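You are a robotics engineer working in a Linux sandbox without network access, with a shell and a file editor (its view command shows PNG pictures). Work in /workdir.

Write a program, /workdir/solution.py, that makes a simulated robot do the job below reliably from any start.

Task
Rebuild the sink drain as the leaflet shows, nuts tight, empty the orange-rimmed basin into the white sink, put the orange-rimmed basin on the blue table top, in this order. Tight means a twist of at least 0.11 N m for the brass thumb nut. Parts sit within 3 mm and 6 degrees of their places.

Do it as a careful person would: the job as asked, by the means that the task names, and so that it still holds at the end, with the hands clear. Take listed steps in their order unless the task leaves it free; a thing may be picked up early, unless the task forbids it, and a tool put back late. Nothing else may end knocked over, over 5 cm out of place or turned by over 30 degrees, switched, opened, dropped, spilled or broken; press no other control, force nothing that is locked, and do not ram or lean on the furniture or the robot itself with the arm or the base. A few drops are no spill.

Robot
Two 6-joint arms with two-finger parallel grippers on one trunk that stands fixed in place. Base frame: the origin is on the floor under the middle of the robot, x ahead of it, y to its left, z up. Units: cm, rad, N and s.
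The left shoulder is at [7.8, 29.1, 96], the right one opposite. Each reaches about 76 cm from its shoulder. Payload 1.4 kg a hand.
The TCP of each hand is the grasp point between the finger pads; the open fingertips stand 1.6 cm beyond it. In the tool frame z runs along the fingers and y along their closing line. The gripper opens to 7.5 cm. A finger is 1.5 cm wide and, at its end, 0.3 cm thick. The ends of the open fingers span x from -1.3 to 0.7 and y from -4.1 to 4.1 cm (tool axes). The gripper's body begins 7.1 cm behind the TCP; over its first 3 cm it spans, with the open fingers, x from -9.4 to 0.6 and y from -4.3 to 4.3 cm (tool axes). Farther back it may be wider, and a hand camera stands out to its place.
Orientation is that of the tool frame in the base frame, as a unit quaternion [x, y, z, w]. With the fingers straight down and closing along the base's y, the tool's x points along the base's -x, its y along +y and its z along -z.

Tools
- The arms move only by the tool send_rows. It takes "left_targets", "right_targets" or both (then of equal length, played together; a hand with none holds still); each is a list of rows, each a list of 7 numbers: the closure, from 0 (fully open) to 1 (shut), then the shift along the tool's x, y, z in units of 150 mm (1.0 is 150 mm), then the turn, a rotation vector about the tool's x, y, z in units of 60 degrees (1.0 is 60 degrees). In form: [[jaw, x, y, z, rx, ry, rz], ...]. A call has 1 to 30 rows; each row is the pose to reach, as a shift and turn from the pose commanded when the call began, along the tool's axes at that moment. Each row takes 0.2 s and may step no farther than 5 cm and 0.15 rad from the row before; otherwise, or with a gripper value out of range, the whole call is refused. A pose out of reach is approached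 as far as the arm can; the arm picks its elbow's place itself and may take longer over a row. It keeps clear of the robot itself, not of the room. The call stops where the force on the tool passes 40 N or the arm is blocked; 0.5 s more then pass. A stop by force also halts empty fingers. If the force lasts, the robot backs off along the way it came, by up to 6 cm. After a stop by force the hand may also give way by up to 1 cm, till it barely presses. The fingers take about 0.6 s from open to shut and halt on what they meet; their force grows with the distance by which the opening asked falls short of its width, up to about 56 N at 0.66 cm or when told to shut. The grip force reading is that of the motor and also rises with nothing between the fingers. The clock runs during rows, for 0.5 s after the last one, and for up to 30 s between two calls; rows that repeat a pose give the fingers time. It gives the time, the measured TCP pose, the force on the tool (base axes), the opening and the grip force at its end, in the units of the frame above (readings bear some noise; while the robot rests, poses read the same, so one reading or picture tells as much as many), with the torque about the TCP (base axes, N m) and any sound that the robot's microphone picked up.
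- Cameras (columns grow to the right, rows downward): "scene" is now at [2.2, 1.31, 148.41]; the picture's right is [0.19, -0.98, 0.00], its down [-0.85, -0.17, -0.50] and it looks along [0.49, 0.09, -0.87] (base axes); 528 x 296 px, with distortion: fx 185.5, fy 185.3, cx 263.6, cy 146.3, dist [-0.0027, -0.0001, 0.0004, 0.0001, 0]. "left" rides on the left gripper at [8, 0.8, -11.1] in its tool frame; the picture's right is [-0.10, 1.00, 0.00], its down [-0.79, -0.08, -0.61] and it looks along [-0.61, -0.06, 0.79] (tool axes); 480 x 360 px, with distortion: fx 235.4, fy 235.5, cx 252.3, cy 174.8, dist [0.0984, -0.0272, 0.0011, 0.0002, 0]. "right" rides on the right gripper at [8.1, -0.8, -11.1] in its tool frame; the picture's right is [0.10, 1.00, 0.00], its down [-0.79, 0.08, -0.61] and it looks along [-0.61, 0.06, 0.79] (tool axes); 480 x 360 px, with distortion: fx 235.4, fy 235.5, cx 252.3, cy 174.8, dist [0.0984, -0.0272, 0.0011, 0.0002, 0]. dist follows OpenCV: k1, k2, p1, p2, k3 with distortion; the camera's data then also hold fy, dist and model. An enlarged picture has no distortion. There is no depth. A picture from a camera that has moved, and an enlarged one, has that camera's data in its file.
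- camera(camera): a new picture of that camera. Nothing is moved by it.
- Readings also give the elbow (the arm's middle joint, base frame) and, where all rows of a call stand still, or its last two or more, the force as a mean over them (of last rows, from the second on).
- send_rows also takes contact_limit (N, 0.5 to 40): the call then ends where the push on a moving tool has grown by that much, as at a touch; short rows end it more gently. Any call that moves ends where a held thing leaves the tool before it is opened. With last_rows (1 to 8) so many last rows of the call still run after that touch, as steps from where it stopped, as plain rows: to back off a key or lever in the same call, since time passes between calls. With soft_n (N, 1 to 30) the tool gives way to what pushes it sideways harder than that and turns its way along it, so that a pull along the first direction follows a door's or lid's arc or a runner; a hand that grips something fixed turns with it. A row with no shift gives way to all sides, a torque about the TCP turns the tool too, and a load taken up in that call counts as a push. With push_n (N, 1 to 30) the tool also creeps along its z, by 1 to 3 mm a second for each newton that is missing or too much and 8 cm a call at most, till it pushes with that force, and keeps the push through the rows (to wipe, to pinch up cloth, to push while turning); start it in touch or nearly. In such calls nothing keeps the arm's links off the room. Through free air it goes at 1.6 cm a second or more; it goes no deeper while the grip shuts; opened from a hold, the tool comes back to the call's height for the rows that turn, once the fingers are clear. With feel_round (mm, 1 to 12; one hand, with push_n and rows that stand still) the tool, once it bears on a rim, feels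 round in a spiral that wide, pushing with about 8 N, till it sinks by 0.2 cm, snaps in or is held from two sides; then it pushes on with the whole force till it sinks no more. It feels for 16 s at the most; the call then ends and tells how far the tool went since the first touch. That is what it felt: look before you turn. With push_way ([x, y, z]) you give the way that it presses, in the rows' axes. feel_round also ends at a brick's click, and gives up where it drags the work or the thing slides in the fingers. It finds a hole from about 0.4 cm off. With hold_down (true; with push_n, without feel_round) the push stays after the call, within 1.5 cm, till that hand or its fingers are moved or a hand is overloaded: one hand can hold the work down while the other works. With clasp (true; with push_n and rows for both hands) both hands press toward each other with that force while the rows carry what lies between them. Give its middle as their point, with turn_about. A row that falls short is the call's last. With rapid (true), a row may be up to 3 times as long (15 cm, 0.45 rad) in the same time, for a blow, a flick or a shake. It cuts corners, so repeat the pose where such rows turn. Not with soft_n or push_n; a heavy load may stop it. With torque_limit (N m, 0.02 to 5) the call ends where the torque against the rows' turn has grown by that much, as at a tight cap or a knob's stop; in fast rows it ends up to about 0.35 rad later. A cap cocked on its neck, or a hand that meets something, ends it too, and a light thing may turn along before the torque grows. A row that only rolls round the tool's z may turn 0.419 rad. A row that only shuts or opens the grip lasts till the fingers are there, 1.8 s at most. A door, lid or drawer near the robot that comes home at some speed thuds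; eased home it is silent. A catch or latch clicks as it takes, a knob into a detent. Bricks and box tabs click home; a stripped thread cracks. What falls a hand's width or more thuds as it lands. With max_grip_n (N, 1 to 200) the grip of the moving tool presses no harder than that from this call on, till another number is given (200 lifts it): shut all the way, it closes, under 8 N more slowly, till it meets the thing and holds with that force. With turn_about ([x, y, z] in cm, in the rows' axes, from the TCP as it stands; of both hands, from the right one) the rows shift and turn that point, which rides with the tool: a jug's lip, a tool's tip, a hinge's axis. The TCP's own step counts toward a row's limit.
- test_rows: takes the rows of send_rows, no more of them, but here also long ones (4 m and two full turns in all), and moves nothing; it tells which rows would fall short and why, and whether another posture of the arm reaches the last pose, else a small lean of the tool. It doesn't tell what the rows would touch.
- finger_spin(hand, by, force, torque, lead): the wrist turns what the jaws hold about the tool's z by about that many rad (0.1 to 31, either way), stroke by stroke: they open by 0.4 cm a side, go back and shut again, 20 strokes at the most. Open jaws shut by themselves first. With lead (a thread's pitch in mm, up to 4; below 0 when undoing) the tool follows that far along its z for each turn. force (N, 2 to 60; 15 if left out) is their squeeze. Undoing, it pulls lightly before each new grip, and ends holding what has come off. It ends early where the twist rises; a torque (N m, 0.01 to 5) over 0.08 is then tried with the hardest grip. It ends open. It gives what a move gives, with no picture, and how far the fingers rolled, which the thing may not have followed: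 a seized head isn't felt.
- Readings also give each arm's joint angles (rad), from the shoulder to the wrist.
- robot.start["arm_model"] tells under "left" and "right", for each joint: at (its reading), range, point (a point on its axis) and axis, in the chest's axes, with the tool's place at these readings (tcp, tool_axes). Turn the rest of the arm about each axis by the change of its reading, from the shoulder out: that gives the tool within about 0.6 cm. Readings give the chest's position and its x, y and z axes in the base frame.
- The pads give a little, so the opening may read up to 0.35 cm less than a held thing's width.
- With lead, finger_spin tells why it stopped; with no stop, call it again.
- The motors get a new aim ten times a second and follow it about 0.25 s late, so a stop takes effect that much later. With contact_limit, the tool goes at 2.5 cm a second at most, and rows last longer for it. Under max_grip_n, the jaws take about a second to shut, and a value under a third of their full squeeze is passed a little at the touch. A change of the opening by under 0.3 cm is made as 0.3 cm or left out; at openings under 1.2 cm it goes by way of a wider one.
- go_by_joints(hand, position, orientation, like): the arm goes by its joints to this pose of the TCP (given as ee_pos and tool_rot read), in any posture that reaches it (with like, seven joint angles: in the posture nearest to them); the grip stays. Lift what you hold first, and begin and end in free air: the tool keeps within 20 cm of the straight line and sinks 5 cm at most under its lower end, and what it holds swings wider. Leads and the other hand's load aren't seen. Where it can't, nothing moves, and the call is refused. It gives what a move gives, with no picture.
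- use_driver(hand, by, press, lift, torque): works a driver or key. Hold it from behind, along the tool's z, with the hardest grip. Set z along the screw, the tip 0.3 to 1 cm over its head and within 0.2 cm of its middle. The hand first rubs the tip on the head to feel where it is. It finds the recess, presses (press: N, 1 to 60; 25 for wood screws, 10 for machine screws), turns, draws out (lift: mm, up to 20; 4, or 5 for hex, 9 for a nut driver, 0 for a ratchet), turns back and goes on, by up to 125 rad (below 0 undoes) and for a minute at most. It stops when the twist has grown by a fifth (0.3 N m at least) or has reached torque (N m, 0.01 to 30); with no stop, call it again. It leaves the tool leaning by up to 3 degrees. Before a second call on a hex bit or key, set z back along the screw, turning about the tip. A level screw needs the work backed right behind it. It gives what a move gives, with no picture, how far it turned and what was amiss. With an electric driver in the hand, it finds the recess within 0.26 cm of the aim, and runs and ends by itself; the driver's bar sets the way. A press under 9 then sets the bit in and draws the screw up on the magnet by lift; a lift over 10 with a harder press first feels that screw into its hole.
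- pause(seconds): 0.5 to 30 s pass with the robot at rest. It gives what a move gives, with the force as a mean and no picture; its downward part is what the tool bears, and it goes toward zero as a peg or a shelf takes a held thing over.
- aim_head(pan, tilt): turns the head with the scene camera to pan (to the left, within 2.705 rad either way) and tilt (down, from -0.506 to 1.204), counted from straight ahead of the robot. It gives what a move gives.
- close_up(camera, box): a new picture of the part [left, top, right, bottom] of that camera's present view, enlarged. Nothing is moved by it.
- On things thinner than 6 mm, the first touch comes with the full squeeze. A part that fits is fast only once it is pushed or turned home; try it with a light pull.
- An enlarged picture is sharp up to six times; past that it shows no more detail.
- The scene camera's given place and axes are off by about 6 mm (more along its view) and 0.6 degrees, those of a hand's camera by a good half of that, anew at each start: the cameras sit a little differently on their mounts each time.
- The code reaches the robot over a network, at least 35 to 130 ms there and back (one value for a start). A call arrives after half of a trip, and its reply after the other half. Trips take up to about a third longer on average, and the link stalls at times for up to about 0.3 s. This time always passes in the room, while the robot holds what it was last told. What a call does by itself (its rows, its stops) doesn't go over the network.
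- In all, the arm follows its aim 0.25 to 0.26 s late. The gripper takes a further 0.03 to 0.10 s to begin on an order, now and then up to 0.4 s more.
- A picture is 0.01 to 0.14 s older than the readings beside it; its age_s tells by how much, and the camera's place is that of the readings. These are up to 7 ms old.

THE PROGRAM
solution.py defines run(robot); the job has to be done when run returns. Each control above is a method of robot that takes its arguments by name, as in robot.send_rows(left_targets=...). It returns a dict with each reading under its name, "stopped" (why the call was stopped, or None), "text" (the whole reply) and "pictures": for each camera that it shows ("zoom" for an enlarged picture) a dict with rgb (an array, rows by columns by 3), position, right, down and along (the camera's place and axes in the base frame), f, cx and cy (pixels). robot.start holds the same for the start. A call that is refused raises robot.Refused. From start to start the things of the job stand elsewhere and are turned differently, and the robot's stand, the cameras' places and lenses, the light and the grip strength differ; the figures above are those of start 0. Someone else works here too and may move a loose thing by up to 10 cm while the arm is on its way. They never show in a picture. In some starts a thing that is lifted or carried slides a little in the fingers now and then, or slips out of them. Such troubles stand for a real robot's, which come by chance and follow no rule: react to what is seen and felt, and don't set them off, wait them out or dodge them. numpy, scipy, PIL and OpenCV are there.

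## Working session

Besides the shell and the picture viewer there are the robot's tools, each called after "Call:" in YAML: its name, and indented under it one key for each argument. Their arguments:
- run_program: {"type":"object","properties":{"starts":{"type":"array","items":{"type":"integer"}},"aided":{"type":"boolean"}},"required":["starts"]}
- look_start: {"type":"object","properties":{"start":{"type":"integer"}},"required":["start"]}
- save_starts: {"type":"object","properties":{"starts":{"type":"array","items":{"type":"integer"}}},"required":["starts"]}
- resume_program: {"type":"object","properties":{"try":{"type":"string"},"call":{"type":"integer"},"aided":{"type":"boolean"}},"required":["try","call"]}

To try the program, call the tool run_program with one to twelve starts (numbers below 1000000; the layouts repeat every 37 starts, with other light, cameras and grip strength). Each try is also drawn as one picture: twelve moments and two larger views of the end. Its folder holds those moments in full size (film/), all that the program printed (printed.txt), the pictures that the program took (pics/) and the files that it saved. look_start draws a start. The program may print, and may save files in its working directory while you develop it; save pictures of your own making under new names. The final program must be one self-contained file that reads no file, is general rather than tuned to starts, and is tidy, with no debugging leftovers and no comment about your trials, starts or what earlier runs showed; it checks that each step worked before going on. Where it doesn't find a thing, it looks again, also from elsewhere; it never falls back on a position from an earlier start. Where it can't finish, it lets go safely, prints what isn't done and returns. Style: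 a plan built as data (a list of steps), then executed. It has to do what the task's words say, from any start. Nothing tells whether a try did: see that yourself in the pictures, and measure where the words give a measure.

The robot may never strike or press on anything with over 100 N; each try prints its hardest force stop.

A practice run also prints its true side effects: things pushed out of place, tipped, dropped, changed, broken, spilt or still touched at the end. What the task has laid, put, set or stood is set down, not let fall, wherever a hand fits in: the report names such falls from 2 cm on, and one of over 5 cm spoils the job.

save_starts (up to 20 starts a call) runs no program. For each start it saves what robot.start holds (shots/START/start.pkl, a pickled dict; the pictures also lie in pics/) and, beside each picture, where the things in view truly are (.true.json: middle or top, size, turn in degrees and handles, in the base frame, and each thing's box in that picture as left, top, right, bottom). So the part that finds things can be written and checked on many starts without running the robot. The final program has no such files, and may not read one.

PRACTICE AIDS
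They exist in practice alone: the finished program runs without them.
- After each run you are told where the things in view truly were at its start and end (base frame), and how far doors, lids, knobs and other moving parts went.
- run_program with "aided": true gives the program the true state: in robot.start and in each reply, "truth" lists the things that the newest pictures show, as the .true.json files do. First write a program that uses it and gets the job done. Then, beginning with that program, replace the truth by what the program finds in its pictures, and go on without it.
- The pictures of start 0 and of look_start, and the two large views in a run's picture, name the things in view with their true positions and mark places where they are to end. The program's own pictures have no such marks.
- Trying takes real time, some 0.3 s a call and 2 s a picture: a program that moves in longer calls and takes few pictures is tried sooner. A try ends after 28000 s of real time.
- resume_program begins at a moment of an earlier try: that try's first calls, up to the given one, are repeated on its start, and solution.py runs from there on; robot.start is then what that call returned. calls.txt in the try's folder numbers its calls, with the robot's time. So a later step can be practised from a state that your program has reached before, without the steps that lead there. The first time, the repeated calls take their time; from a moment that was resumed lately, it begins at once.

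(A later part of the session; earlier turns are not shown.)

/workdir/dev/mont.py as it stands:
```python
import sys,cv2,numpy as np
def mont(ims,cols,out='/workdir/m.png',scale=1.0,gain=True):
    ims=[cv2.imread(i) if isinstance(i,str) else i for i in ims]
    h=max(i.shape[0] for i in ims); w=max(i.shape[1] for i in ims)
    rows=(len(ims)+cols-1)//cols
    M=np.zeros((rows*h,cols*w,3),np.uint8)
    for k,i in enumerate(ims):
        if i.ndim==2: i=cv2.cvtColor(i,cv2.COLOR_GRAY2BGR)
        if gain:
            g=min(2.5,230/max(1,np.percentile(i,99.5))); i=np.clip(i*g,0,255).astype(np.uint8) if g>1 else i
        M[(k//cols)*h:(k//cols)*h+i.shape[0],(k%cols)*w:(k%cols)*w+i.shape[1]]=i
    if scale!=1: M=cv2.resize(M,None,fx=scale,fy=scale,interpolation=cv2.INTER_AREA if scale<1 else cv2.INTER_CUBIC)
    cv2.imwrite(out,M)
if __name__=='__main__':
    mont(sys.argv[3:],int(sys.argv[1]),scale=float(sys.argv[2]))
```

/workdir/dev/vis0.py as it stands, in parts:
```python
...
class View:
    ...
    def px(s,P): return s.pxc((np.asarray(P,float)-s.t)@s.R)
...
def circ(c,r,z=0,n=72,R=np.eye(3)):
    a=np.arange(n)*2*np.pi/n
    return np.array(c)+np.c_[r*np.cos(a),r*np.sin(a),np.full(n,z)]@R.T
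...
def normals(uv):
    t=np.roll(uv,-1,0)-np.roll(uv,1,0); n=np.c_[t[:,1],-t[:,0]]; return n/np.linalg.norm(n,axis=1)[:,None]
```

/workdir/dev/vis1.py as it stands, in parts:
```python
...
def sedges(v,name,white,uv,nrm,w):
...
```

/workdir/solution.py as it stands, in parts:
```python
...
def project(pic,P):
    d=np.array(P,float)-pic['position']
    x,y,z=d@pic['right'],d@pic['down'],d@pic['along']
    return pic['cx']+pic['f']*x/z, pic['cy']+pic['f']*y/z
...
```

View /workdir/m.png

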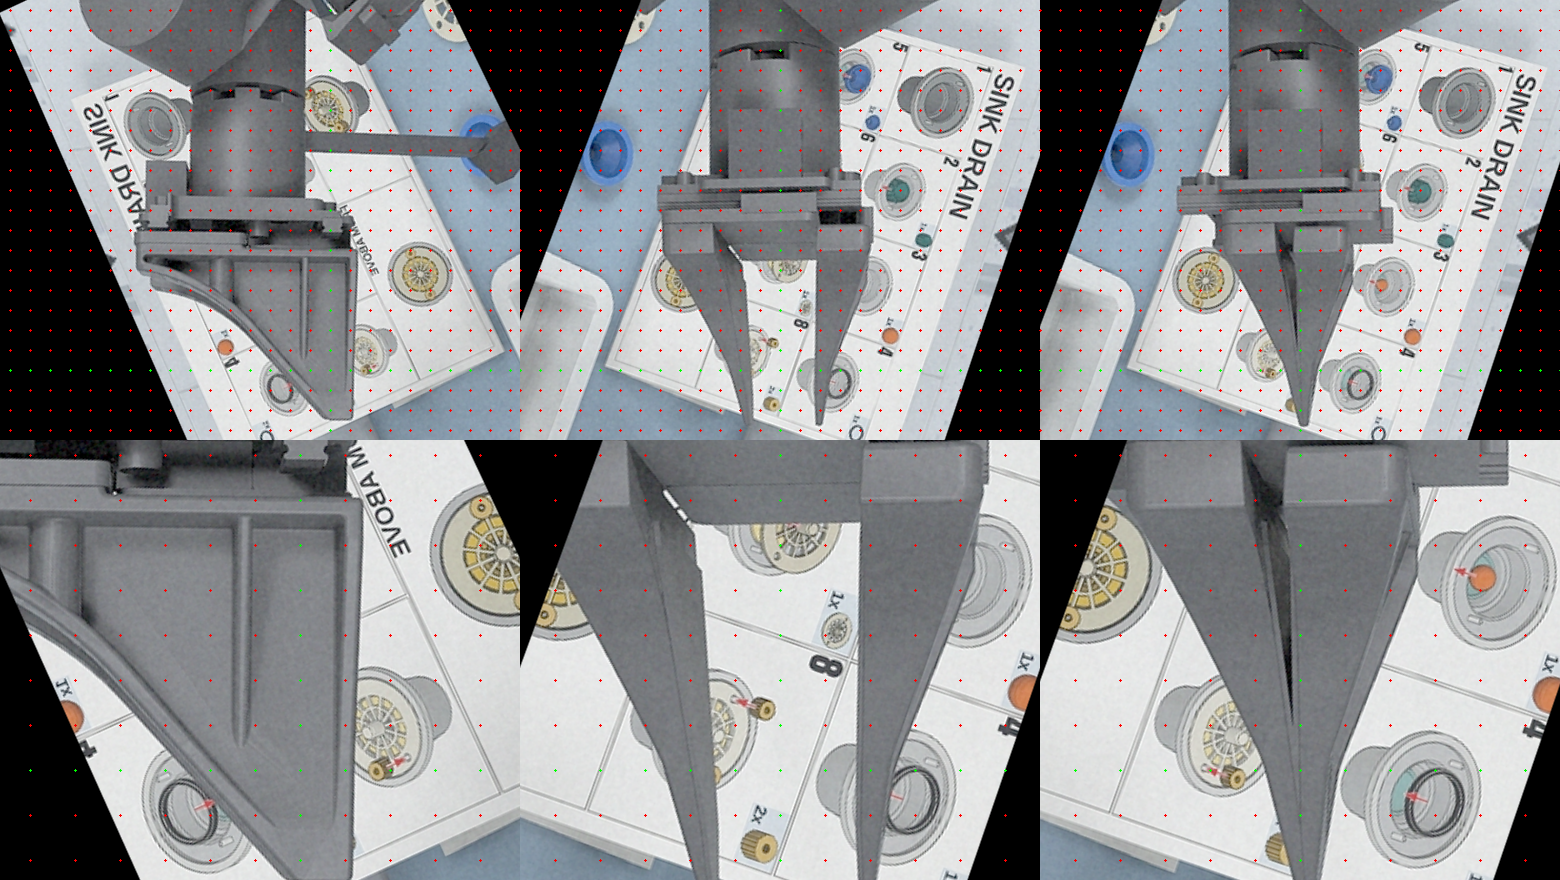

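```bash
cd /workdir/dev
cat > a6.py <<'E'
import pickle,sys
from vis1 import *
from mont import mont
np.set_printoptions(precision=2,suppress=True,linewidth=200)
D=[d for d in pickle.load(open('/tmp/cal.pkl','rb')) if d['no']>=4]
white=np.array([170,177,182.])
V=[]
for d in D:
    v=d['view']; v.t,v.R=d['t'],d['R']; u=v.px(circ([45.9,-5,66.8],5.7))
    if ((np.array([45.9,-5,66.8])-v.t)@v.R)[2]>5 and u[:,0].min()>0 and u[:,1].min()>0 and u[:,1].max()<230 and u[:,0].max()<190: V.append(v)
print(len(V))
p=np.array([45.9,-5,66.8,5.7]); U=circ([0,0,0],1,0,60); sh=np.zeros((len(V),2))
for w in (8,5,3,2,2):
    O=[]
    for v,s in zip(V,sh):
        uv=v.px(U*p[3]+p[:3])+s; nr=normals(uv); nr*=np.sign(((uv-uv.mean(0))*nr).sum(1))[:,None]; e,ok=sedges(v,'drain',white,uv,nr,w); O.append((v,U[ok],e[ok],nr[ok]))
    f=lambda x:np.concatenate([((v.px(u*x[3]+x[:3])+x[4+2*i:6+2*i]-e)*nr).sum(1) for i,(v,u,e,nr) in enumerate(O)]+[x[4:]*.2])
    s=least_squares(f,np.r_[p,sh.ravel()],loss='cauchy',f_scale=w/4); p=s.x[:4]; sh=s.x[4:].reshape(-1,2)
print(p,sh.ravel())
L=pickle.load(open('../runs/005_start1/log.pkl','rb'))
v=View([r for n,k,r,x in L if n=='close_up'][0]['pictures']['zoom'])
P=np.array([[49.6,16.8,78],[44.6,33.5,75.1],[40.5,25.5,74.5],[31.3,21,75.4],[30.9,28,74.4],p[:3]]); e=np.array([[131,48],[9,71],[56,107],[70,169],[18,167],[274,129]])
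t0,R0=v.t,v.R
def f(x): v.t=t0+x[:3]; v.R=R0@Rot.from_rotvec(x[3:]).as_matrix(); return np.r_[(v.px(P)-e).ravel(),x[:3]/.6,x[3:]/.01]
s=least_squares(f,np.zeros(6)); print(f(s.x))
ims=[]
for z in (74.4,p[2]):
    gx,gy=np.meshgrid(20-np.arange(560)/14,22-np.arange(616)/14); G=np.stack([gy+p[0],gx+p[1],0*gx+z],-1)
    uv=v.px(G).astype(np.float32); im=cv2.remap(v.rgb[:,:,::-1].copy(),uv[...,0],uv[...,1],cv2.INTER_CUBIC)
    g=(np.abs(gx-gx.round())<.03)&(np.abs(gy-gy.round())<.03); im[g]=(0,0,255); im[((np.abs(gx/5-(gx/5).round())<.007)|(np.abs(gy/5-(gy/5).round())<.007))]=(0,200,0); ims.append(im)
mont(ims,2)
E
python3 a6.py
```

```text
4
[47.1  -5.35 67.08  5.6 ] [-0.58 -2.57  0.83 -2.44 -0.61 -1.47  0.45 -0.47]
[-0.56  1.2   0.38  0.08  0.21 -0.06 -1.16  0.61 -0.22 -0.8   1.22 -1.   -1.03  1.22  0.51 -0.48 -0.61 -0.59]
```

View /workdir/m.png

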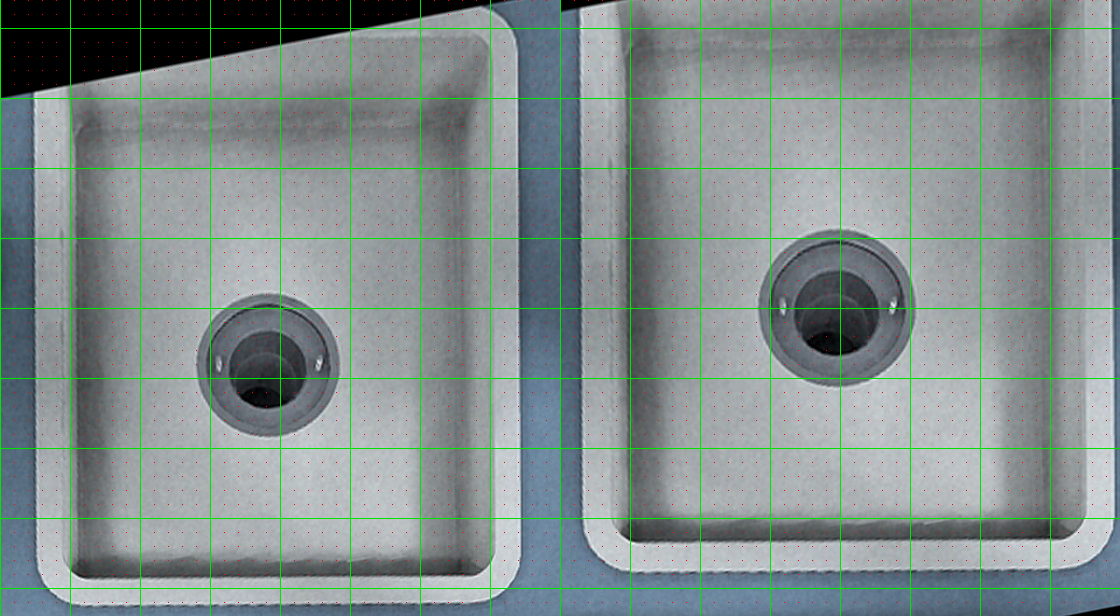

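```bash
cd /workdir/dev
mkdir -p src; cat > src/a_base.py <<'E'
"""Rebuild a sink drain from its loose parts, then empty a basin into the sink.

Lengths are in cm and angles in rad, in the robot's base frame.  The arms do not stand where they
are read to, so each is first calibrated on the drain with its own camera, and every grip and fit
is aimed by matching the known circles of the parts to the edges in that camera's pictures.
"""
from dataclasses import dataclass

import cv2
import numpy as np
from scipy.optimize import least_squares
from scipy.spatial import ConvexHull
from scipy.spatial.transform import Rotation

# ------------------------------------------------------------------ the workplace

TABLE_Z = 74.0
RIM_Z = 74.4
FLOOR_Z = 67.0                          # of the sink, level with the drain's flange
SINK_INNER = np.array([19.3, 15.2])     # half sizes about the drain
SINK_OUTER = np.array([21.3, 17.2])
TABLE_FROM = np.array([-24.0, -64.0])   # the top's corners, from the drain
TABLE_TO = np.array([46.0, 64.0])
LEAFLET_X = 22.5                        # its foot, from the drain
FLANGE_RADIUS = 5.6
STUD_RADIUS = 3.9                       # of the circle on which the two studs stand
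STUD_TOP = 1.35
UP = np.array([0.0, 0.0, 1.0])


class Trouble(Exception):
    """A step did not work out."""


# ------------------------------------------------------------------ geometry

def rot_x(a):
    c, s = np.cos(a), np.sin(a)
    return np.array([[1, 0, 0], [0, c, -s], [0, s, c]])


def rot_y(a):
    c, s = np.cos(a), np.sin(a)
    return np.array([[c, 0, s], [0, 1, 0], [-s, 0, c]])


def rot_z(a):
    c, s = np.cos(a), np.sin(a)
    return np.array([[c, -s, 0], [s, c, 0], [0, 0, 1]])


def turn(vector):
    return cv2.Rodrigues(np.asarray(vector, float))[0]


def turn_of(matrix):
    return Rotation.from_matrix(matrix).as_rotvec()


def norm(v):
    return float(np.linalg.norm(v))


def unit(v):
    return np.asarray(v, float) / np.linalg.norm(v, axis=-1, keepdims=True)


def wrap(angle, period=2 * np.pi):
    return (angle + period / 2) % period - period / 2


def ramp(x, zero, one):
    return np.clip((x - zero) / (one - zero), 0, 1)


def swing(a, b):
    """The smallest rotation that takes direction a to direction b."""
    axis = np.cross(a, b)
    return turn(axis / max(norm(axis), 1e-12) * np.arctan2(norm(axis), a @ b))


def circle(radius, z=0.0, n=48):
    a = np.arange(n) * 2 * np.pi / n
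    return np.c_[radius * np.cos(a), radius * np.sin(a), np.full(n, z)]


class Pose:
    """A place p and axes R."""

    def __init__(self, p=(0, 0, 0), R=None):
        self.p = np.array(p, float)
        self.R = np.eye(3) if R is None else np.array(R, float)

    def __matmul__(self, other):
        return Pose(self.p + self.R @ other.p, self.R @ other.R)

    def __call__(self, points):
        return np.asarray(points, float) @ self.R.T + self.p

    def inverse(self):
        return Pose(-self.R.T @ self.p, self.R.T)

    def shifted(self, by):
        return Pose(self.p + by, self.R)

    def turned(self, R, about):
        return Pose(about + R @ (self.p - about), R @ self.R)

    def towards(self, other, share):
        return Pose(self.p + share * (other.p - self.p), turn(share * turn_of(other.R @ self.R.T)) @ self.R)

    @property
    def axis(self):
        return self.R[:, 2]

    @property
    def tilt(self):
        return float(np.arccos(np.clip(self.R[2, 2], -1, 1)))


# ------------------------------------------------------------------ kinematics

SIDE = {"left": 1, "right": -1}
JOINT_LOW = np.array([-2.583, -1.536, 0.035, -1.536, 0.035, -2.059])
JOINT_HIGH = np.array([3.019, 2.059, 3.054, 1.536, 3.107, 2.059])
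SHOULDER_OUT = 2.0
UPPER_ARM = 26.4
FOREARM = np.array([24.5, 0.0, 6.0])
WRIST_LINK = 7.4
WRIST_TO_TCP = np.array([-4.4, 0.0, -16.63])
FINGERS_DOWN = np.diag([-1.0, 1.0, -1.0])
STRAIGHT_ELBOW = np.arctan2(FOREARM[2], FOREARM[0])


def arm_root(side):
    return np.array([6.0, 30.0 * side, 96.0])


def chain(side, q):
    """The joints' places and axes, and the tool's pose, at joint angles q."""
    R = rot_z(-side * q[0])
    points = [arm_root(side)]
    points.append(points[-1] + SHOULDER_OUT * R[:, 0])
    points.append(points[-1] + R @ rot_y(q[1]) @ (UPPER_ARM * UP))
    points.append(points[-1] + R @ rot_y(q[1] + q[2] - np.pi / 2) @ FOREARM)
    axes = [-side * UP, R[:, 1], R[:, 1], R[:, 1]]
    R = R @ rot_y(q[1] + q[2] + q[3] - np.pi)
    points += [points[-1] - WRIST_LINK * R[:, 2]] * 2
    axes.append(side * R[:, 0])
    R = R @ rot_x(side * (q[4] - np.pi / 2))
    axes.append(side * R[:, 2])
    R = R @ rot_z(side * q[5])
    return np.array(points), np.array(axes), Pose(points[-1] + R @ WRIST_TO_TCP, R @ FINGERS_DOWN)


def forward(side, q):
    return chain(side, q)[2]


def inverse(side, pose):
    """The joint angles that give the tool this pose, or None."""
    R = pose.R @ FINGERS_DOWN
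    wrist = pose.p - R @ WRIST_TO_TCP - arm_root(side)
    heading = np.arctan2(wrist[1], wrist[0])
    R = rot_z(-heading) @ R
    pitch, roll, spin = np.arctan2(R[0, 2], R[2, 2]), np.arcsin(np.clip(-R[1, 2], -1, 1)), np.arctan2(R[1, 0], R[1, 1])
    out = np.hypot(wrist[0], wrist[1]) - SHOULDER_OUT + WRIST_LINK * np.sin(pitch)
    up = wrist[2] + WRIST_LINK * np.cos(pitch)
    fore = norm(FOREARM)
    cosine = (out ** 2 + up ** 2 - UPPER_ARM ** 2 - fore ** 2) / (2 * UPPER_ARM * fore)
    if abs(cosine) > 1:
        return None
    bend = np.arccos(cosine)
    shoulder = np.arctan2(out, up) - np.arctan2(fore * np.sin(bend), UPPER_ARM + fore * cosine)
    elbow = bend + STRAIGHT_ELBOW
    return np.array([-side * heading, shoulder, elbow, pitch + np.pi - shoulder - elbow,
                     side * roll + np.pi / 2, side * spin])


def joint_room(q):
    """How far the joints are from their ends and the elbow from being straight."""
    if q is None:
        return -1.0
    return float(min((q - JOINT_LOW).min(), (JOINT_HIGH - q).min(), 0.5 * (q[2] - STRAIGHT_ELBOW - 0.15)))


def weight_moments(side, q):
    """Roughly what the arm's own weight loads each joint with, in N m."""
    points, axes, tool = chain(side, q)
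    places = np.array([points[1], (points[1] + points[2]) / 2, (points[2] + points[3]) / 2, points[3], points[4],
                       (2 * points[4] + tool.p) / 3])
    masses = np.array([0.0, 1.4, 1.0, 0.45, 0.4, 0.8])
    beyond = np.cumsum(masses[::-1])[::-1]
    lever = np.cumsum((masses[:, None] * places)[::-1], 0)[::-1] - beyond[:, None] * points
    return 0.098 * (lever[:, 0] * axes[:, 1] - lever[:, 1] * axes[:, 0])


def hand_axes(heading, lean):
    """Fingers down, closing across the heading, their tips leaning along it."""
    return rot_z(heading) @ rot_y(-lean) @ FINGERS_DOWN


def heading_of(pose):
    return float(np.arctan2(-pose.R[0, 1], pose.R[1, 1]))


# ------------------------------------------------------------------ the gripper's shape

FULL_GAP = 7.5
TIP = np.array([0.0, 0.0, 1.6])         # middle of the fingers' ends, in the tool frame
FINGER_SECTIONS = [(1.6, -0.65, 0.7, 0.3), (0.1, -2.05, 0.71, 0.5), (-0.9, -2.95, 0.72, 0.72),
                   (-3.4, -5.3, 0.78, 1.6), (-6.7, -9.5, 0.85, 2.4)]        # z, x from, x to, thickness


def finger_corners(gap, which):
    return np.array([[x, which * (gap / 2 + t), z] for z, x0, x1, thick in FINGER_SECTIONS
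                     for x in (x0, x1) for t in (0, thick)])


def hand_solids(gap):
    """The fingers and the gripper's body as convex solids: rows of planes, in the tool frame."""
    body = [[x, y, z] for x in (-9.6, 0.9) for y in (-6.5, 6.5) for z in (-6.7, -16.0)]
    solids = [np.array(body)]
    for which in (-1, 1):
        corners = finger_corners(gap, which)
        solids += [corners[:12], corners[8:]]
    return [ConvexHull(s).equations for s in solids]


def hidden_by(solids, eye, points):
    """Which points are hidden from the eye by one of the convex solids."""
    hidden = np.zeros(len(points), bool)
    for planes in solids:
        start = planes[:, :3] @ eye + planes[:, 3] - 0.04
        slope = (points - eye) @ planes[:, :3].T
        reach = -start / np.where(np.abs(slope) < 1e-9, 1e-9, slope)
        enter = np.where(slope < 0, reach, -np.inf).max(1)
        leave = np.where(slope >= 0, reach, np.inf).min(1)
        hidden |= (enter < leave) & (enter < 1) & (leave > 0)
    return hidden

E
cat > src/b_vision.py <<'E'

# ------------------------------------------------------------------ pictures

class View:
    """A picture with its camera's pose and lens."""

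    def __init__(self, picture, white=None):
        self.raw = cv2.GaussianBlur(picture["rgb"].astype(np.float32), (0, 0), 0.9)
        self.height, self.width = self.raw.shape[:2]
        axes = np.array([picture["right"], picture["down"], picture["along"]], float).T
        self.read = Pose(picture["position"], Rotation.from_matrix(axes).as_matrix())
        self.camera = self.read
        self.focal = np.array([picture["f"], picture.get("fy", picture["f"])], float)
        self.middle = np.array([picture["cx"], picture["cy"]], float)
        self.distortion = np.array(picture.get("dist", np.zeros(5)), float)
        self.joints = self.tool = self.solids = None
        self.balance(np.full(3, 170.0) if white is None else white)

    def balance(self, white):
        self.image = ((self.raw + 3) / white).astype(np.float32)

    def pixels(self, points):
        inside = (np.asarray(points, float) - self.camera.p) @ self.camera.R
        depth = np.maximum(inside[..., 2], 1e-3)
        x, y = inside[..., 0] / depth, inside[..., 1] / depth
        r = np.minimum(x * x + y * y, 2.5)
        k1, k2, p1, p2, k3 = self.distortion
        grow = 1 + r * (k1 + r * (k2 + r * k3))
        return np.stack([x * grow + 2 * p1 * x * y + p2 * (r + 2 * x * x),
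                         y * grow + 2 * p2 * x * y + p1 * (r + 2 * y * y)], -1) * self.focal + self.middle

    def rays(self, pixels):
        pixels = np.asarray(pixels, float)
        plain = ((pixels - self.middle) / self.focal).reshape(-1, 1, 2)
        if self.distortion.any():
            plain = cv2.undistortPoints(plain, np.eye(3), self.distortion)
        rays = np.c_[plain.reshape(-1, 2), np.ones(len(plain))] @ self.camera.R.T
        return rays.reshape(pixels.shape[:-1] + (3,))

    def on_level(self, pixels, z):
        rays = self.rays(pixels)
        return self.camera.p + rays * ((z - self.camera.p[2]) / np.minimum(rays[..., 2:], -1e-3))

    def colours(self, pixels):
        grid = np.asarray(pixels, np.float32)
        flat = grid if grid.ndim == 3 else grid.reshape(1, -1, 2)
        found = cv2.remap(self.image, flat[..., 0], flat[..., 1], cv2.INTER_LINEAR, borderMode=cv2.BORDER_REPLICATE)
        return found.reshape(grid.shape[:-1] + (3,))

    def within(self, pixels, border=2):
        u, v = pixels[..., 0], pixels[..., 1]
        return (u >= border) & (v >= border) & (u < self.width - 1 - border) & (v < self.height - 1 - border)

    def sees(self, points):
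        """Which points lie in the picture, and not behind the camera's own hand."""
        seen = self.within(self.pixels(points))
        if self.solids is not None:
            to_tool = self.tool.inverse()
            seen &= ~hidden_by(self.solids, to_tool(self.camera.p), to_tool(points))
        return seen

    def scale(self, point):
        """Pixels for each cm at that point."""
        return self.focal[0] / max(1.0, (point - self.camera.p) @ self.camera.axis)

    def box_round(self, points, zoom=6.0):
        """The box to enlarge to have these points in it."""
        pixels = self.pixels(points)
        size = np.array([self.width, self.height], float)
        low, high = np.clip(pixels.min(0), 0, size), np.clip(pixels.max(0), 0, size)
        half = size / 2 * np.clip(((high - low) / size).max(), 1 / zoom, 1)
        middle = np.clip((low + high) / 2, half, size - half)
        return [float(x) for x in np.r_[middle - half, middle + half]]


def hue(colours):
    """Redness and blueness against green, and brightness, of white-balanced colours."""
    red, green, blue = colours[..., 0], colours[..., 1], colours[..., 2]
    return np.log(red / green), np.log(blue / green), (red + green + blue) / 3


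def looks_like(kind, colours):
    """From 0 to 1, how well the colours suit that kind of thing."""
    red, blue, bright = hue(colours)
    if kind == "cup":
        return ramp(red, -0.33, -0.55) * ramp(blue, 0.25, 0.1)
    if kind == "funnel":
        return ramp(blue, 0.3, 0.45)
    if kind == "sieve":
        return ramp(blue, -0.35, -0.6) * ramp(red, 0.6, 0.45)
    if kind == "nut":
        return ramp(blue, -0.12, -0.3) * ramp(red, 0.6, 0.45)
    if kind in ("ball", "basin"):
        return ramp(red, 0.3, 0.55)
    if kind == "grate":
        return ramp(blue, -0.02, -0.07) * ramp(blue, -0.45, -0.3) * ramp(bright, 0.25, 0.4) * ramp(np.abs(red), 0.2, 0.12)
    if kind == "ring":
        return ramp(bright, 0.34, 0.22) * ramp(np.abs(red), 0.35, 0.22) * ramp(np.abs(blue), 0.35, 0.22)
    return ramp(np.abs(red), 0.22, 0.14) * ramp(np.abs(blue), 0.22, 0.14)


# ------------------------------------------------------------------ fitting round things to a picture

@dataclass(frozen=True)
class Rim:
    """A circle of a thing; its own surface lies inside (1) or outside (-1) of it."""
    radius: float
    z: float
    solid: int = 1
    arc: str = "all"        # or the half "near" to or "far" from the camera, or where it is the "outline"


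RIMS = {
    "cup": [Rim(2.2, 4.0), Rim(1.9, 4.0, -1)],
    "ball": [],
    "ring": [Rim(2.8, 0.2, 1, "near"), Rim(2.75, 0.72, 1, "far"), Rim(2.35, 0.72, -1, "near"),
             Rim(2.3, 0.2, -1, "far")],
    "funnel": [Rim(2.8, 3.4), Rim(2.15, 3.4, -1), Rim(2.8, 2.6, 1, "near")],
    "sieve": [Rim(2.8, 1.5), Rim(1.72, 1.5, -1), Rim(2.8, 0.95, 1, "near")],
    "grate": [Rim(4.7, 0.2, 1, "far"), Rim(4.7, 0.0, 1, "near")],
    "nut": [Rim(0.83, 1.4), Rim(0.26, 1.4, -1), Rim(0.83, 0.0, 1, "near")],
    "drain": [Rim(FLANGE_RADIUS, 0.0)],
}
BALL_RADIUS = 1.1


@dataclass
class Fit:
    pose: Pose
    support: float          # the share of the visible outline at which an edge was found
    seen: float             # the share of the outline that is visible
    weight: np.ndarray      # what the edges tell of place and tilt, as an information matrix
    error: float

    def good(self, support=0.6, seen=0.3):
        return self.support >= support and self.seen >= seen


def outline(kind, pose, eye, rims=None):
    """Points of the thing's edges, tangents and directions into its surface, in its own frame."""
    eye = pose.inverse()(eye)
    if kind == "ball":
        sight = eye - BALL_RADIUS * UP
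        ring = circle(1.0) @ swing(UP, unit(sight)).T
        sine = BALL_RADIUS / norm(sight)
        points = BALL_RADIUS * (UP + ring * np.sqrt(1 - sine ** 2) + unit(sight) * sine)
        return points, np.cross(unit(sight), ring), -ring
    points, tangents, inward = [], [], []
    for rim in rims or RIMS[kind]:
        out = circle(1.0, n=int(np.clip(24 + 16 * rim.radius, 24, 120)))
        facing = out @ eye - rim.radius
        out = out[{"all": np.ones(len(out), bool), "near": facing > 0.5, "far": facing < -0.5}[rim.arc]]
        points.append(out * rim.radius + rim.z * UP)
        tangents.append(np.cross(UP, out))
        inward.append(-rim.solid * out)
    return np.vstack(points), np.vstack(tangents), np.vstack(inward)


def edge_strengths(view, kind, pixels, normals, reach):
    """Along each outward normal: how much each place looks like the thing's edge, and the gradient."""
    steps = np.arange(-reach - 2.5, reach + 2.6, 0.5)
    places = pixels[:, None] + normals[:, None] * steps[None, :, None]
    colours = view.colours(places)
    inner, outer = colours[:, :-10], colours[:, 10:]
    gradient = np.linalg.norm(colours[:, 6:-4] - colours[:, 4:-6], axis=-1)
    contrast = gradient / (np.linalg.norm(inner + outer, axis=-1) / 2 + 0.15)
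    strength = np.tanh(contrast / 0.04) * looks_like(kind, inner) * view.within(places[:, 5:-5])
    ratio = outer.sum(-1) / inner.sum(-1)
    if kind == "drain":
        strength *= ramp(ratio, 1.06, 1.18) * ramp(ratio, 3.0, 2.3) * looks_like(kind, outer)
    elif kind == "ring":
        strength *= ramp(ratio, 1.15, 1.5)
    elif kind == "ball":
        strength *= 1 - 0.9 * looks_like(kind, outer)
    peak = np.zeros(gradient.shape, bool)
    peak[:, 1:-1] = (gradient[:, 1:-1] >= gradient[:, :-2]) & (gradient[:, 1:-1] > gradient[:, 2:])
    before, after = np.roll(gradient, 1, 1), np.roll(gradient, -1, 1)
    fine = 0.25 * np.clip((before - after) / np.minimum(before - 2 * gradient + after, -1e-9), -1, 1)
    return strength * peak, steps[5:-5] + fine


def fit(view, kind, guess, spread, tilt=0.02, rims=None, mask=None):
    """Find the pose of a round thing near a guess; spread and tilt say how far off that may be."""
    sigma = np.r_[np.broadcast_to(spread, 3), tilt, tilt]
    dice = np.random.default_rng(0)
    state = np.zeros(5)

    def posed(x):
        return Pose(guess.p + x[:3], turn(guess.R @ [x[3], x[4], 0]) @ guess.R)

    first = float(np.clip(2.5 * sigma[:3].max() * view.scale(guess.p), 4, 40))
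    result = Fit(guess, 0.0, 0.0, np.zeros((5, 5)), np.inf)
    for stage, reach in enumerate((first, max(4.0, first / 3), 3.0, 2.0)):
        pose = posed(state)
        points, tangents, inward = outline(kind, pose, view.camera.p, rims)
        seen = view.sees(pose(points))
        if mask is not None:
            seen &= mask(pose(points))
        if seen.sum() < 8:
            return result
        points, tangents, inward = points[seen], tangents[seen], inward[seen]
        pixels = view.pixels(pose(points))
        normals = unit(view.pixels(pose(points + 0.01 * tangents)) - pixels)[:, ::-1] * [1, -1]
        normals *= -np.sign(((view.pixels(pose(points + 0.01 * inward)) - pixels) * normals).sum(1))[:, None]
        slope = np.stack([((view.pixels(posed(state + 1e-3 * e)(points)) - pixels) * normals).sum(1)
                          for e in np.eye(5)], 1) * 1e3 * sigma
        strength, offset = edge_strengths(view, kind, pixels, normals, np.ceil(reach))
        rows, columns = np.nonzero(strength > 0.15)
        if len(rows) < 6:
            return result
        prior, step = state / sigma, np.zeros(5)
        if stage < 2:
            odds = strength[rows, columns] ** 2
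            picks = dice.choice(len(rows), (600, 4), p=odds / odds.sum())
            a, b = slope[rows[picks]], offset[rows[picks], columns[picks]]
            steps = np.linalg.solve(a.transpose(0, 2, 1) @ a + 0.3 * np.eye(5),
                                    a.transpose(0, 2, 1) @ b[..., None] - 0.3 * prior[:, None])[..., 0]
            steps[0] = 0
            near = np.max([np.roll(strength, k, 1) * np.exp(-(k / 4.0) ** 2) for k in range(-6, 7)], 0)
            index = np.round(2 * (steps @ slope.T + np.ceil(reach))).astype(int)
            inside = (index >= 0) & (index < near.shape[1])
            score = (near[np.arange(len(near)), np.clip(index, 0, near.shape[1] - 1)] * inside).sum(1)
            step = steps[np.argmax(score - 0.7 * ((steps + prior) ** 2).sum(1))]
        for width in (2.0, 1.5, 1.0, 1.0, 0.8):
            pull = strength * np.exp(-0.5 * ((offset - (slope @ step)[:, None]) / width) ** 2)
            best = pull.argmax(1)
            weight, wanted = pull[np.arange(len(pull)), best], offset[np.arange(len(pull)), best]
            information = slope.T @ (slope * weight[:, None])
            step = np.linalg.solve(information + np.eye(5), slope.T @ (weight * wanted) - prior)
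        state = state + step * sigma
    miss = np.abs(wanted - slope @ step)
    found = (weight > 0.15) & (miss < 1.2)
    return Fit(posed(state), float(found.mean()), float(seen.mean()), information / np.outer(sigma, sigma),
               float(np.median(miss[found])) if found.any() else np.inf)


def blobs(view, mask, z):
    """For each patch of a mask: its middle on the level z, its area and its hull's area in cm^2."""
    count, labels, stats, _ = cv2.connectedComponentsWithStats(mask.astype(np.uint8))
    found = []
    for k in range(1, count):
        if stats[k, cv2.CC_STAT_AREA] < 6:
            continue
        left, top, width, height = stats[k, :4]
        patch = np.argwhere(labels[top:top + height, left:left + width] == k)[:, ::-1] + [left, top]
        moments = cv2.moments(cv2.convexHull(patch.astype(np.int32)))
        if moments["m00"] < 2:
            continue
        middle = np.array([moments["m10"], moments["m01"]]) / moments["m00"]
        if view.rays(middle)[2] > -0.05:
            continue
        place = view.on_level(middle, z)
        squares = view.scale(place) ** 2 / (unit(place - view.camera.p) @ view.camera.axis)
        found.append((place, len(patch) / squares, max(moments["m00"], len(patch)) / squares))
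    return found

E
cat > src/c_hand.py <<'E'

# ------------------------------------------------------------------ an arm with its hand and camera

class Hand:
    """Moves one arm in true coordinates, and learns how these differ from its readings."""

    # joint zeros, shift of the whole arm, give under weight, camera's shift and turn
    SPREAD = np.r_[0.03, 0.03, 0.03, 0.06, 0.06, 0.08, [2.0] * 3, 0.002, 0.003, 0.01, 0.01, [0.4] * 3, [0.006] * 3]

    def __init__(self, link, name):
        self.link, self.name, self.side = link, name, SIDE[name]
        self.errors = np.zeros(len(self.SPREAD))
        self.mount = self.reading().inverse() @ View(link.first["pictures"][name]).read
        self.white = None
        self.sightings = []
        self.tip_shift = None
        self.command = self.reading()
        self.lag = np.zeros(6)
        self.closure = float(np.clip(1 - self.gap / FULL_GAP, 0, 1))
        self.goal = self.pose()

    # ---- readings and the model

    def reading(self):
        last = self.link.last
        return Pose(last[self.name + "_ee_pos"], Rotation.from_quat(last[self.name + "_tool_rot"]).as_matrix())

    @property
    def gap(self):
        return float(self.link.last[self.name + "_finger_gap"])

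    @property
    def grip_force(self):
        return float(self.link.last[self.name + "_grasp_force"])

    @property
    def force(self):
        return np.array(self.link.last[self.name + "_force"], float)

    def joints(self):
        return np.delete(np.array(self.link.last[self.name + "_joint angles"], float), 2)

    def joints_at(self, reading):
        """Joint angles for a pose near the present one, also where the elbow is nearly straight."""
        q = self.joints()
        for _ in range(4):
            points, axes, pose = chain(self.side, q)
            jacobian = np.vstack([np.cross(axes, pose.p - points).T, 20 * axes.T])
            miss = np.r_[reading.p - pose.p, 20 * turn_of(reading.R @ pose.R.T)]
            q = q + np.linalg.solve(jacobian.T @ jacobian + 0.01 * np.eye(6), jacobian.T @ miss)
        return q

    def joint_errors(self, moments, errors):
        return errors[:6] + np.r_[0, errors[9:13] * moments[1:5], 0]

    def true_pose(self, q, errors=None, moments=None):
        errors = self.errors if errors is None else errors
        moments = weight_moments(self.side, q) if moments is None else moments
        return forward(self.side, q + self.joint_errors(moments, errors)).shifted(errors[6:9])

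    def true_mount(self, errors=None):
        errors = self.errors if errors is None else errors
        return Pose(self.mount.p + errors[13:16], turn(errors[16:19]) @ self.mount.R)

    def pose(self):
        return self.true_pose(self.joints_at(self.reading()))

    def joints_for(self, pose):
        q = inverse(self.side, pose.shifted(-self.errors[6:9]))
        return None if q is None else q - self.joint_errors(weight_moments(self.side, q), self.errors)

    def room(self, pose):
        return joint_room(self.joints_for(pose))

    def bearing(self, point):
        """The heading from the arm's root to a point."""
        return float(np.arctan2(point[1] - 30.0 * self.side, point[0] - 6.0))

    # ---- pictures and calibration

    def look(self, around=None, zoom=4.0):
        """A picture of the hand's camera; enlarged round some points, if given."""
        if around is None:
            view = View(self.link.picture(self.name), self.white)
        else:
            whole = View(self.link.first["pictures"][self.name])
            whole.camera = self.pose() @ self.true_mount()
            view = View(self.link.picture(self.name, whole.box_round(around, zoom)), self.white)
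        view.joints = self.joints_at(view.read @ self.mount.inverse())
        view.solids = hand_solids(self.gap)
        self.place(view)
        return view

    def place(self, view):
        view.tool = self.true_pose(view.joints)
        view.camera = view.tool @ self.true_mount()

    def note(self, view, found, z, is_drain):
        """Keep a sighting of an upright thing that stands on the level z."""
        unmodelled = np.diag([0.12, 0.12, 0.12, 0.006, 0.006]) ** 2
        covariance = np.linalg.inv(found.weight / 4 + np.diag([1e-3, 1e-3, 1e-3, 1.0, 1.0])) + unmodelled
        used = [0, 1, 2, 3, 4] if is_drain else [2, 3, 4]
        whiten = np.linalg.inv(np.linalg.cholesky(covariance[np.ix_(used, used)]))
        self.sightings.append((view.joints, weight_moments(self.side, view.joints),
                               view.camera.inverse() @ found.pose, z, used, whiten))

    def calibrate(self, drain):
        """Fit the arm's errors to all sightings so far."""
        home = inverse(self.side, Pose([35.0, 15.0 * self.side, 85.0], FINGERS_DOWN))
        home_moments, home_place = weight_moments(self.side, home), forward(self.side, home).p

        def misses(x):
            errors = x * self.SPREAD
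            mount = self.true_mount(errors)
            out = [x, (self.true_pose(home, errors, home_moments).p - home_place) / 0.8]
            if self.tip_shift is not None:
                out.append(((mount @ self.tip_shift).p - TIP) / 0.01)
            for q, moments, seen, z, used, whiten in self.sightings:
                thing = self.true_pose(q, errors, moments) @ mount @ seen
                miss = np.r_[thing.p - [drain[0], drain[1], z], -thing.axis[1], thing.axis[0]]
                out.append(whiten @ miss[used])
            return np.concatenate(out)

        self.errors = least_squares(misses, self.errors / self.SPREAD, loss="soft_l1", f_scale=2.0,
                                    max_nfev=15).x * self.SPREAD
        self.goal = self.pose()

    # ---- moving

    def send(self, readings, **options):
        """Send poses, given as they should read, to the arm.  True if none was cut short."""
        for first in range(0, len(readings), 30):
            start, rows = self.command, []
            for wanted in readings[first:first + 30]:
                self.command = Pose(wanted.p + self.lag[:3], turn(self.lag[3:]) @ wanted.R)
                step = start.inverse() @ self.command
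                rows.append([self.closure] + [float(x) for x in np.r_[step.p / 15, turn_of(step.R) * 3 / np.pi]])
            reply = self.link.call("send_rows", **{self.name + "_targets": rows}, **options)
            if reply["stopped"] or "out of reach" in reply["text"]:
                self.resume()
                return False
        return True

    def resume(self):
        """After the robot has moved the arm by itself, count from where it is."""
        self.command, self.lag, self.goal = self.reading(), np.zeros(6), self.pose()

    def aimed_at(self):
        return Pose(self.command.p - self.lag[:3], turn(-self.lag[3:]) @ self.command.R)

    def reading_for(self, pose):
        q = self.joints_for(pose)
        if q is None:
            raise Trouble("a pose is out of the %s arm's reach" % self.name)
        return forward(self.side, q)

    def follow(self, poses, speed=12.0, rest=0, **options):
        """Go through true poses on straight lines, at speed cm/s."""
        readings, last = [], self.aimed_at()
        for pose in poses:
            wanted = self.reading_for(pose)
            count = int(max(norm(wanted.p - last.p) / (0.2 * speed),
                            norm(turn_of(wanted.R @ last.R.T)) / min(0.12, 0.015 * speed))) + 1
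            readings += [last.towards(wanted, (k + 1) / count) for k in range(count)]
            last = wanted
        self.goal = poses[-1]
        return self.send(readings + [last] * rest, **options)

    def move(self, pose, speed=12.0, rest=0, **options):
        return self.follow([pose], speed, rest, **options)

    def sweep(self, pose, lowest, speed=16.0):
        """Go to a pose by the joints, the fingers' ends staying above a height on the way."""
        start, end = self.joints_at(self.aimed_at()), self.joints_for(pose)
        if joint_room(end) < -0.05:
            raise Trouble("a pose is out of the %s arm's reach" % self.name)
        count = int(max(np.abs(end - start).max() / 0.08, norm(pose.p - self.goal.p) / 2.5)) + 1
        poses = []
        for k in range(1, count):
            on_way = self.true_pose(start + (end - start) * k / count)
            raised = on_way.shifted(UP * max(0.0, lowest - on_way(TIP)[2]))
            poses.append(raised if self.room(raised) > -0.05 else on_way)
        return self.follow(poses + [pose], speed)

    def settle(self, pose=None, within=0.06, tries=4, sideways=False):
        """Nudge the command until the readings say that the hand is at the pose."""
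        if pose is not None:
            self.move(pose, 6.0, rest=1)
        wanted = self.reading_for(self.goal)
        for attempt in range(tries + 1):
            now = self.reading()
            miss = np.r_[wanted.p - now.p, turn_of(wanted.R @ now.R.T)]
            if sideways:
                miss[2] = 0.0
            if attempt == tries or (norm(miss[:3]) < within and norm(miss[3:]) < 0.008 + 0.05 * within):
                return norm(miss[:3])
            self.lag += np.clip(0.8 * miss, [-1.5] * 3 + [-0.05] * 3, [1.5] * 3 + [0.05] * 3)
            if not self.send([wanted] * 2):
                return norm(miss[:3])

    def set_gap(self, gap, rows=3, **options):
        self.closure = float(np.clip(1 - gap / FULL_GAP, 0, 1))
        return self.send([self.aimed_at()] * rows, **options)


class Link:
    """The robot, with its latest readings."""

    def __init__(self, robot):
        self.robot, self.first, self.last = robot, robot.start, robot.start

    def call(self, control, **arguments):
        try:
            reply = getattr(self.robot, control)(**arguments)
        except self.robot.Refused as refusal:
            raise Trouble("%s was refused: %s" % (control, refusal)) from None
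        if "left_ee_pos" in reply:
            self.last = reply
        return reply

    def picture(self, camera, box=None):
        if box is None:
            return self.call("camera", camera=camera)["pictures"][camera]
        return self.call("close_up", camera=camera, box=box)["pictures"]["zoom"]

E
cat > build.sh <<'E'
#!/bin/bash
# build.sh [extra files]: src/*.py + extras -> solution.py ; src only -> dev/prog.py (importable)
cd /workdir/dev; cat src/*.py > prog.py; cat prog.py "$@" > /workdir/solution.py; python3 -m py_compile /workdir/solution.py
E
chmod +x build.sh; ./build.sh
cat > a7.py <<'E'
from prog import *
import pickle,time
from mont import mont
np.set_printoptions(precision=2,suppress=True,linewidth=200)
L=pickle.load(open('../runs/007_start1/log.pkl','rb'))
T={t['name'].split()[-1]:t for t in L[0][2]['truth'][::-1]}
def draw(v,kind,f,im=None,rims=None):
    im=(255*(v.image[:,:,::-1]/max(1,np.percentile(v.image,99))).clip(0,1)**.8).astype(np.uint8) if im is None else im
    P=f.pose(outline(kind,f.pose,v.camera.p,rims)[0])
    for u in v.pixels(P[v.sees(P)]): cv2.circle(im,tuple(np.int32(u*16).tolist()),12,(0,0,255),-1,cv2.LINE_AA,4)
    return im
if __name__=='__main__':
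  ims=[]
  for n,k,r,x in L:
    if n=='close_up':
        kind=x['tag'][:-2]
        if kind=='rest': continue
        v=View(r['pictures']['zoom'],np.array([200,212,215.]) if kind=='drain' else np.array([170,177,182.]))
        if kind=='drain': g=Pose([46.5,-4.3,66.8])
        else:
            m=looks_like(kind,v.image)>.5; B=blobs(v,cv2.morphologyEx(m.astype(np.uint8),cv2.MORPH_CLOSE,np.ones((5,5))),74+T[kind]['size'][2]/(2 if kind!='grate' else 10))
            B=[b for b in B if norm(b[0][:2]-T[kind]['centre'][:2])<6]
            if not B: print(x['tag'],'none'); continue
            b=max(B,key=lambda b:b[1]); g=Pose([b[0][0],b[0][1],74])
        t=time.time(); f=fit(v,kind,g,0.7,0.06)
        print(x['tag'],f.pose.p,np.degrees(turn_of(f.pose.R)),'sup %.2f seen %.2f err %.2f t %.2f'%(f.support,f.seen,f.error,time.time()-t),np.sqrt(np.diag(np.linalg.inv(f.weight+1e-3*np.eye(5))))*[1,1,1,57,57])
        ims.append(draw(v,kind,f))
  mont(ims[:20],5,scale=0.66,gain=False)
E
python3 a7.py
```

```text
cup25 [48.05 17.47 73.07] [0.73 5.83 0.  ] sup 0.34 seen 1.00 err 0.37 t 0.03 [0.36 0.05 0.17 0.39 0.31]
cup50 [50.16 17.43 72.36] [1.72 4.87 0.  ] sup 0.65 seen 1.00 err 0.45 t 0.03 [0.04 0.02 0.04 0.23 0.21]
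cup82 [49.58 17.03 72.77] [-2.61  4.04  0.  ] sup 0.67 seen 1.00 err 0.29 t 0.03 [0.05 0.05 0.05 0.71 0.75]
funnel25 [58.18 22.77 72.61] [0.88 3.12 0.  ] sup 0.64 seen 1.00 err 0.39 t 0.04 [0.08 0.02 0.03 0.16 0.14]
funnel50 [57.89 22.86 73.82] [0.82 3.58 0.  ] sup 0.84 seen 1.00 err 0.35 t 0.03 [0.03 0.01 0.02 0.15 0.15]
grate25 [52.3  37.19 73.74] [-3.47  1.62  0.  ] sup 0.38 seen 0.89 err 0.21 t 0.02 [1.74 0.07 0.74 2.11 1.24]
grate50 [55.12 37.09 73.42] [0.03 4.66 0.  ] sup 0.98 seen 0.91 err 0.27 t 0.02 [0.02 0.01 0.02 0.16 0.19]
sieve25 [38.24 47.97 72.73] [-1.26  3.83  0.  ] sup 0.87 seen 1.00 err 0.12 t 0.03 [0.04 0.02 0.02 0.1  0.1 ]
sieve50 [38.63 47.94 73.82] [-1.    3.91  0.  ] sup 0.80 seen 1.00 err 0.14 t 0.03 [0.02 0.01 0.02 0.16 0.16]
sieve82 [39.1  48.03 75.15] [-0.86  4.06  0.  ] sup 1.00 seen 0.92 err 0.21 t 0.02 [0.01 0.01 0.02 0.53 0.51]
ring25 [38.22 26.47 73.44] [-0.07  3.93  0.  ] sup 0.38 seen 1.00 err 0.41 t 0.02 [0.09 0.02 0.06 0.22 0.2 ]
ring50 [39.55 25.99 73.83] [0.97 5.8  0.  ] sup 0.53 seen 1.00 err 0.44 t 0.03 [0.03 0.01 0.03 0.23 0.2 ]
ring82 [39.94 26.03 75.3 ] [3.06 9.65 0.  ] sup 0.68 seen 0.95 err 0.41 t 0.02 [0.01 0.   0.03 0.55 0.37]
nut25 [41.44 33.65 73.37] [ 0.83 -2.2   0.  ] sup 0.12 seen 1.00 err 0.28 t 0.02 [0.99 0.07 0.42 2.34 1.71]
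nut50 [35.55 35.45 73.9 ] [0.46 2.83 0.  ] sup 0.80 seen 1.00 err 0.41 t 0.02 [0.03 0.01 0.04 0.33 0.35]
nut82 [36.05 35.44 75.3 ] [ 1.08 -1.7   0.  ] sup 0.72 seen 1.00 err 0.29 t 0.02 [0.09 0.08 0.09 3.33 3.18]
ball25 [41.56 33.53 73.88] [-0.09  0.07  0.  ] sup 0.17 seen 1.00 err 0.24 t 0.02 [  23.59   23.39    1.17 1212.96 1203.1 ]
ball50 [44.4  33.68 72.85] [-0.04  0.44  0.  ] sup 0.92 seen 1.00 err 0.40 t 0.02 [  15.31   20.47    0.27 1061.51  788.03]
ball82 [44.3  33.62 74.04] [-0.01  0.02  0.  ] sup 0.88 seen 1.00 err 0.50 t 0.02 [ 17.55  17.77   0.19 920.96 908.64]
drain50 [46.39 -3.75 66.27] [-1.29  0.6   0.  ] sup 1.00 seen 1.00 err 0.08 t 0.02 [0.03 0.02 0.04 0.14 0.14]
drain65 [46.75 -4.36 66.5 ] [-0.85  1.    0.  ] sup 0.91 seen 0.91 err 0.07 t 0.02 [0.02 0.01 0.04 0.23 0.21]
drain85 [46.77 -4.35 66.67] [-1.55  1.65  0.  ] sup 1.00 seen 0.83 err 0.07 t 0.02 [0.01 0.01 0.03 0.53 0.64]
```

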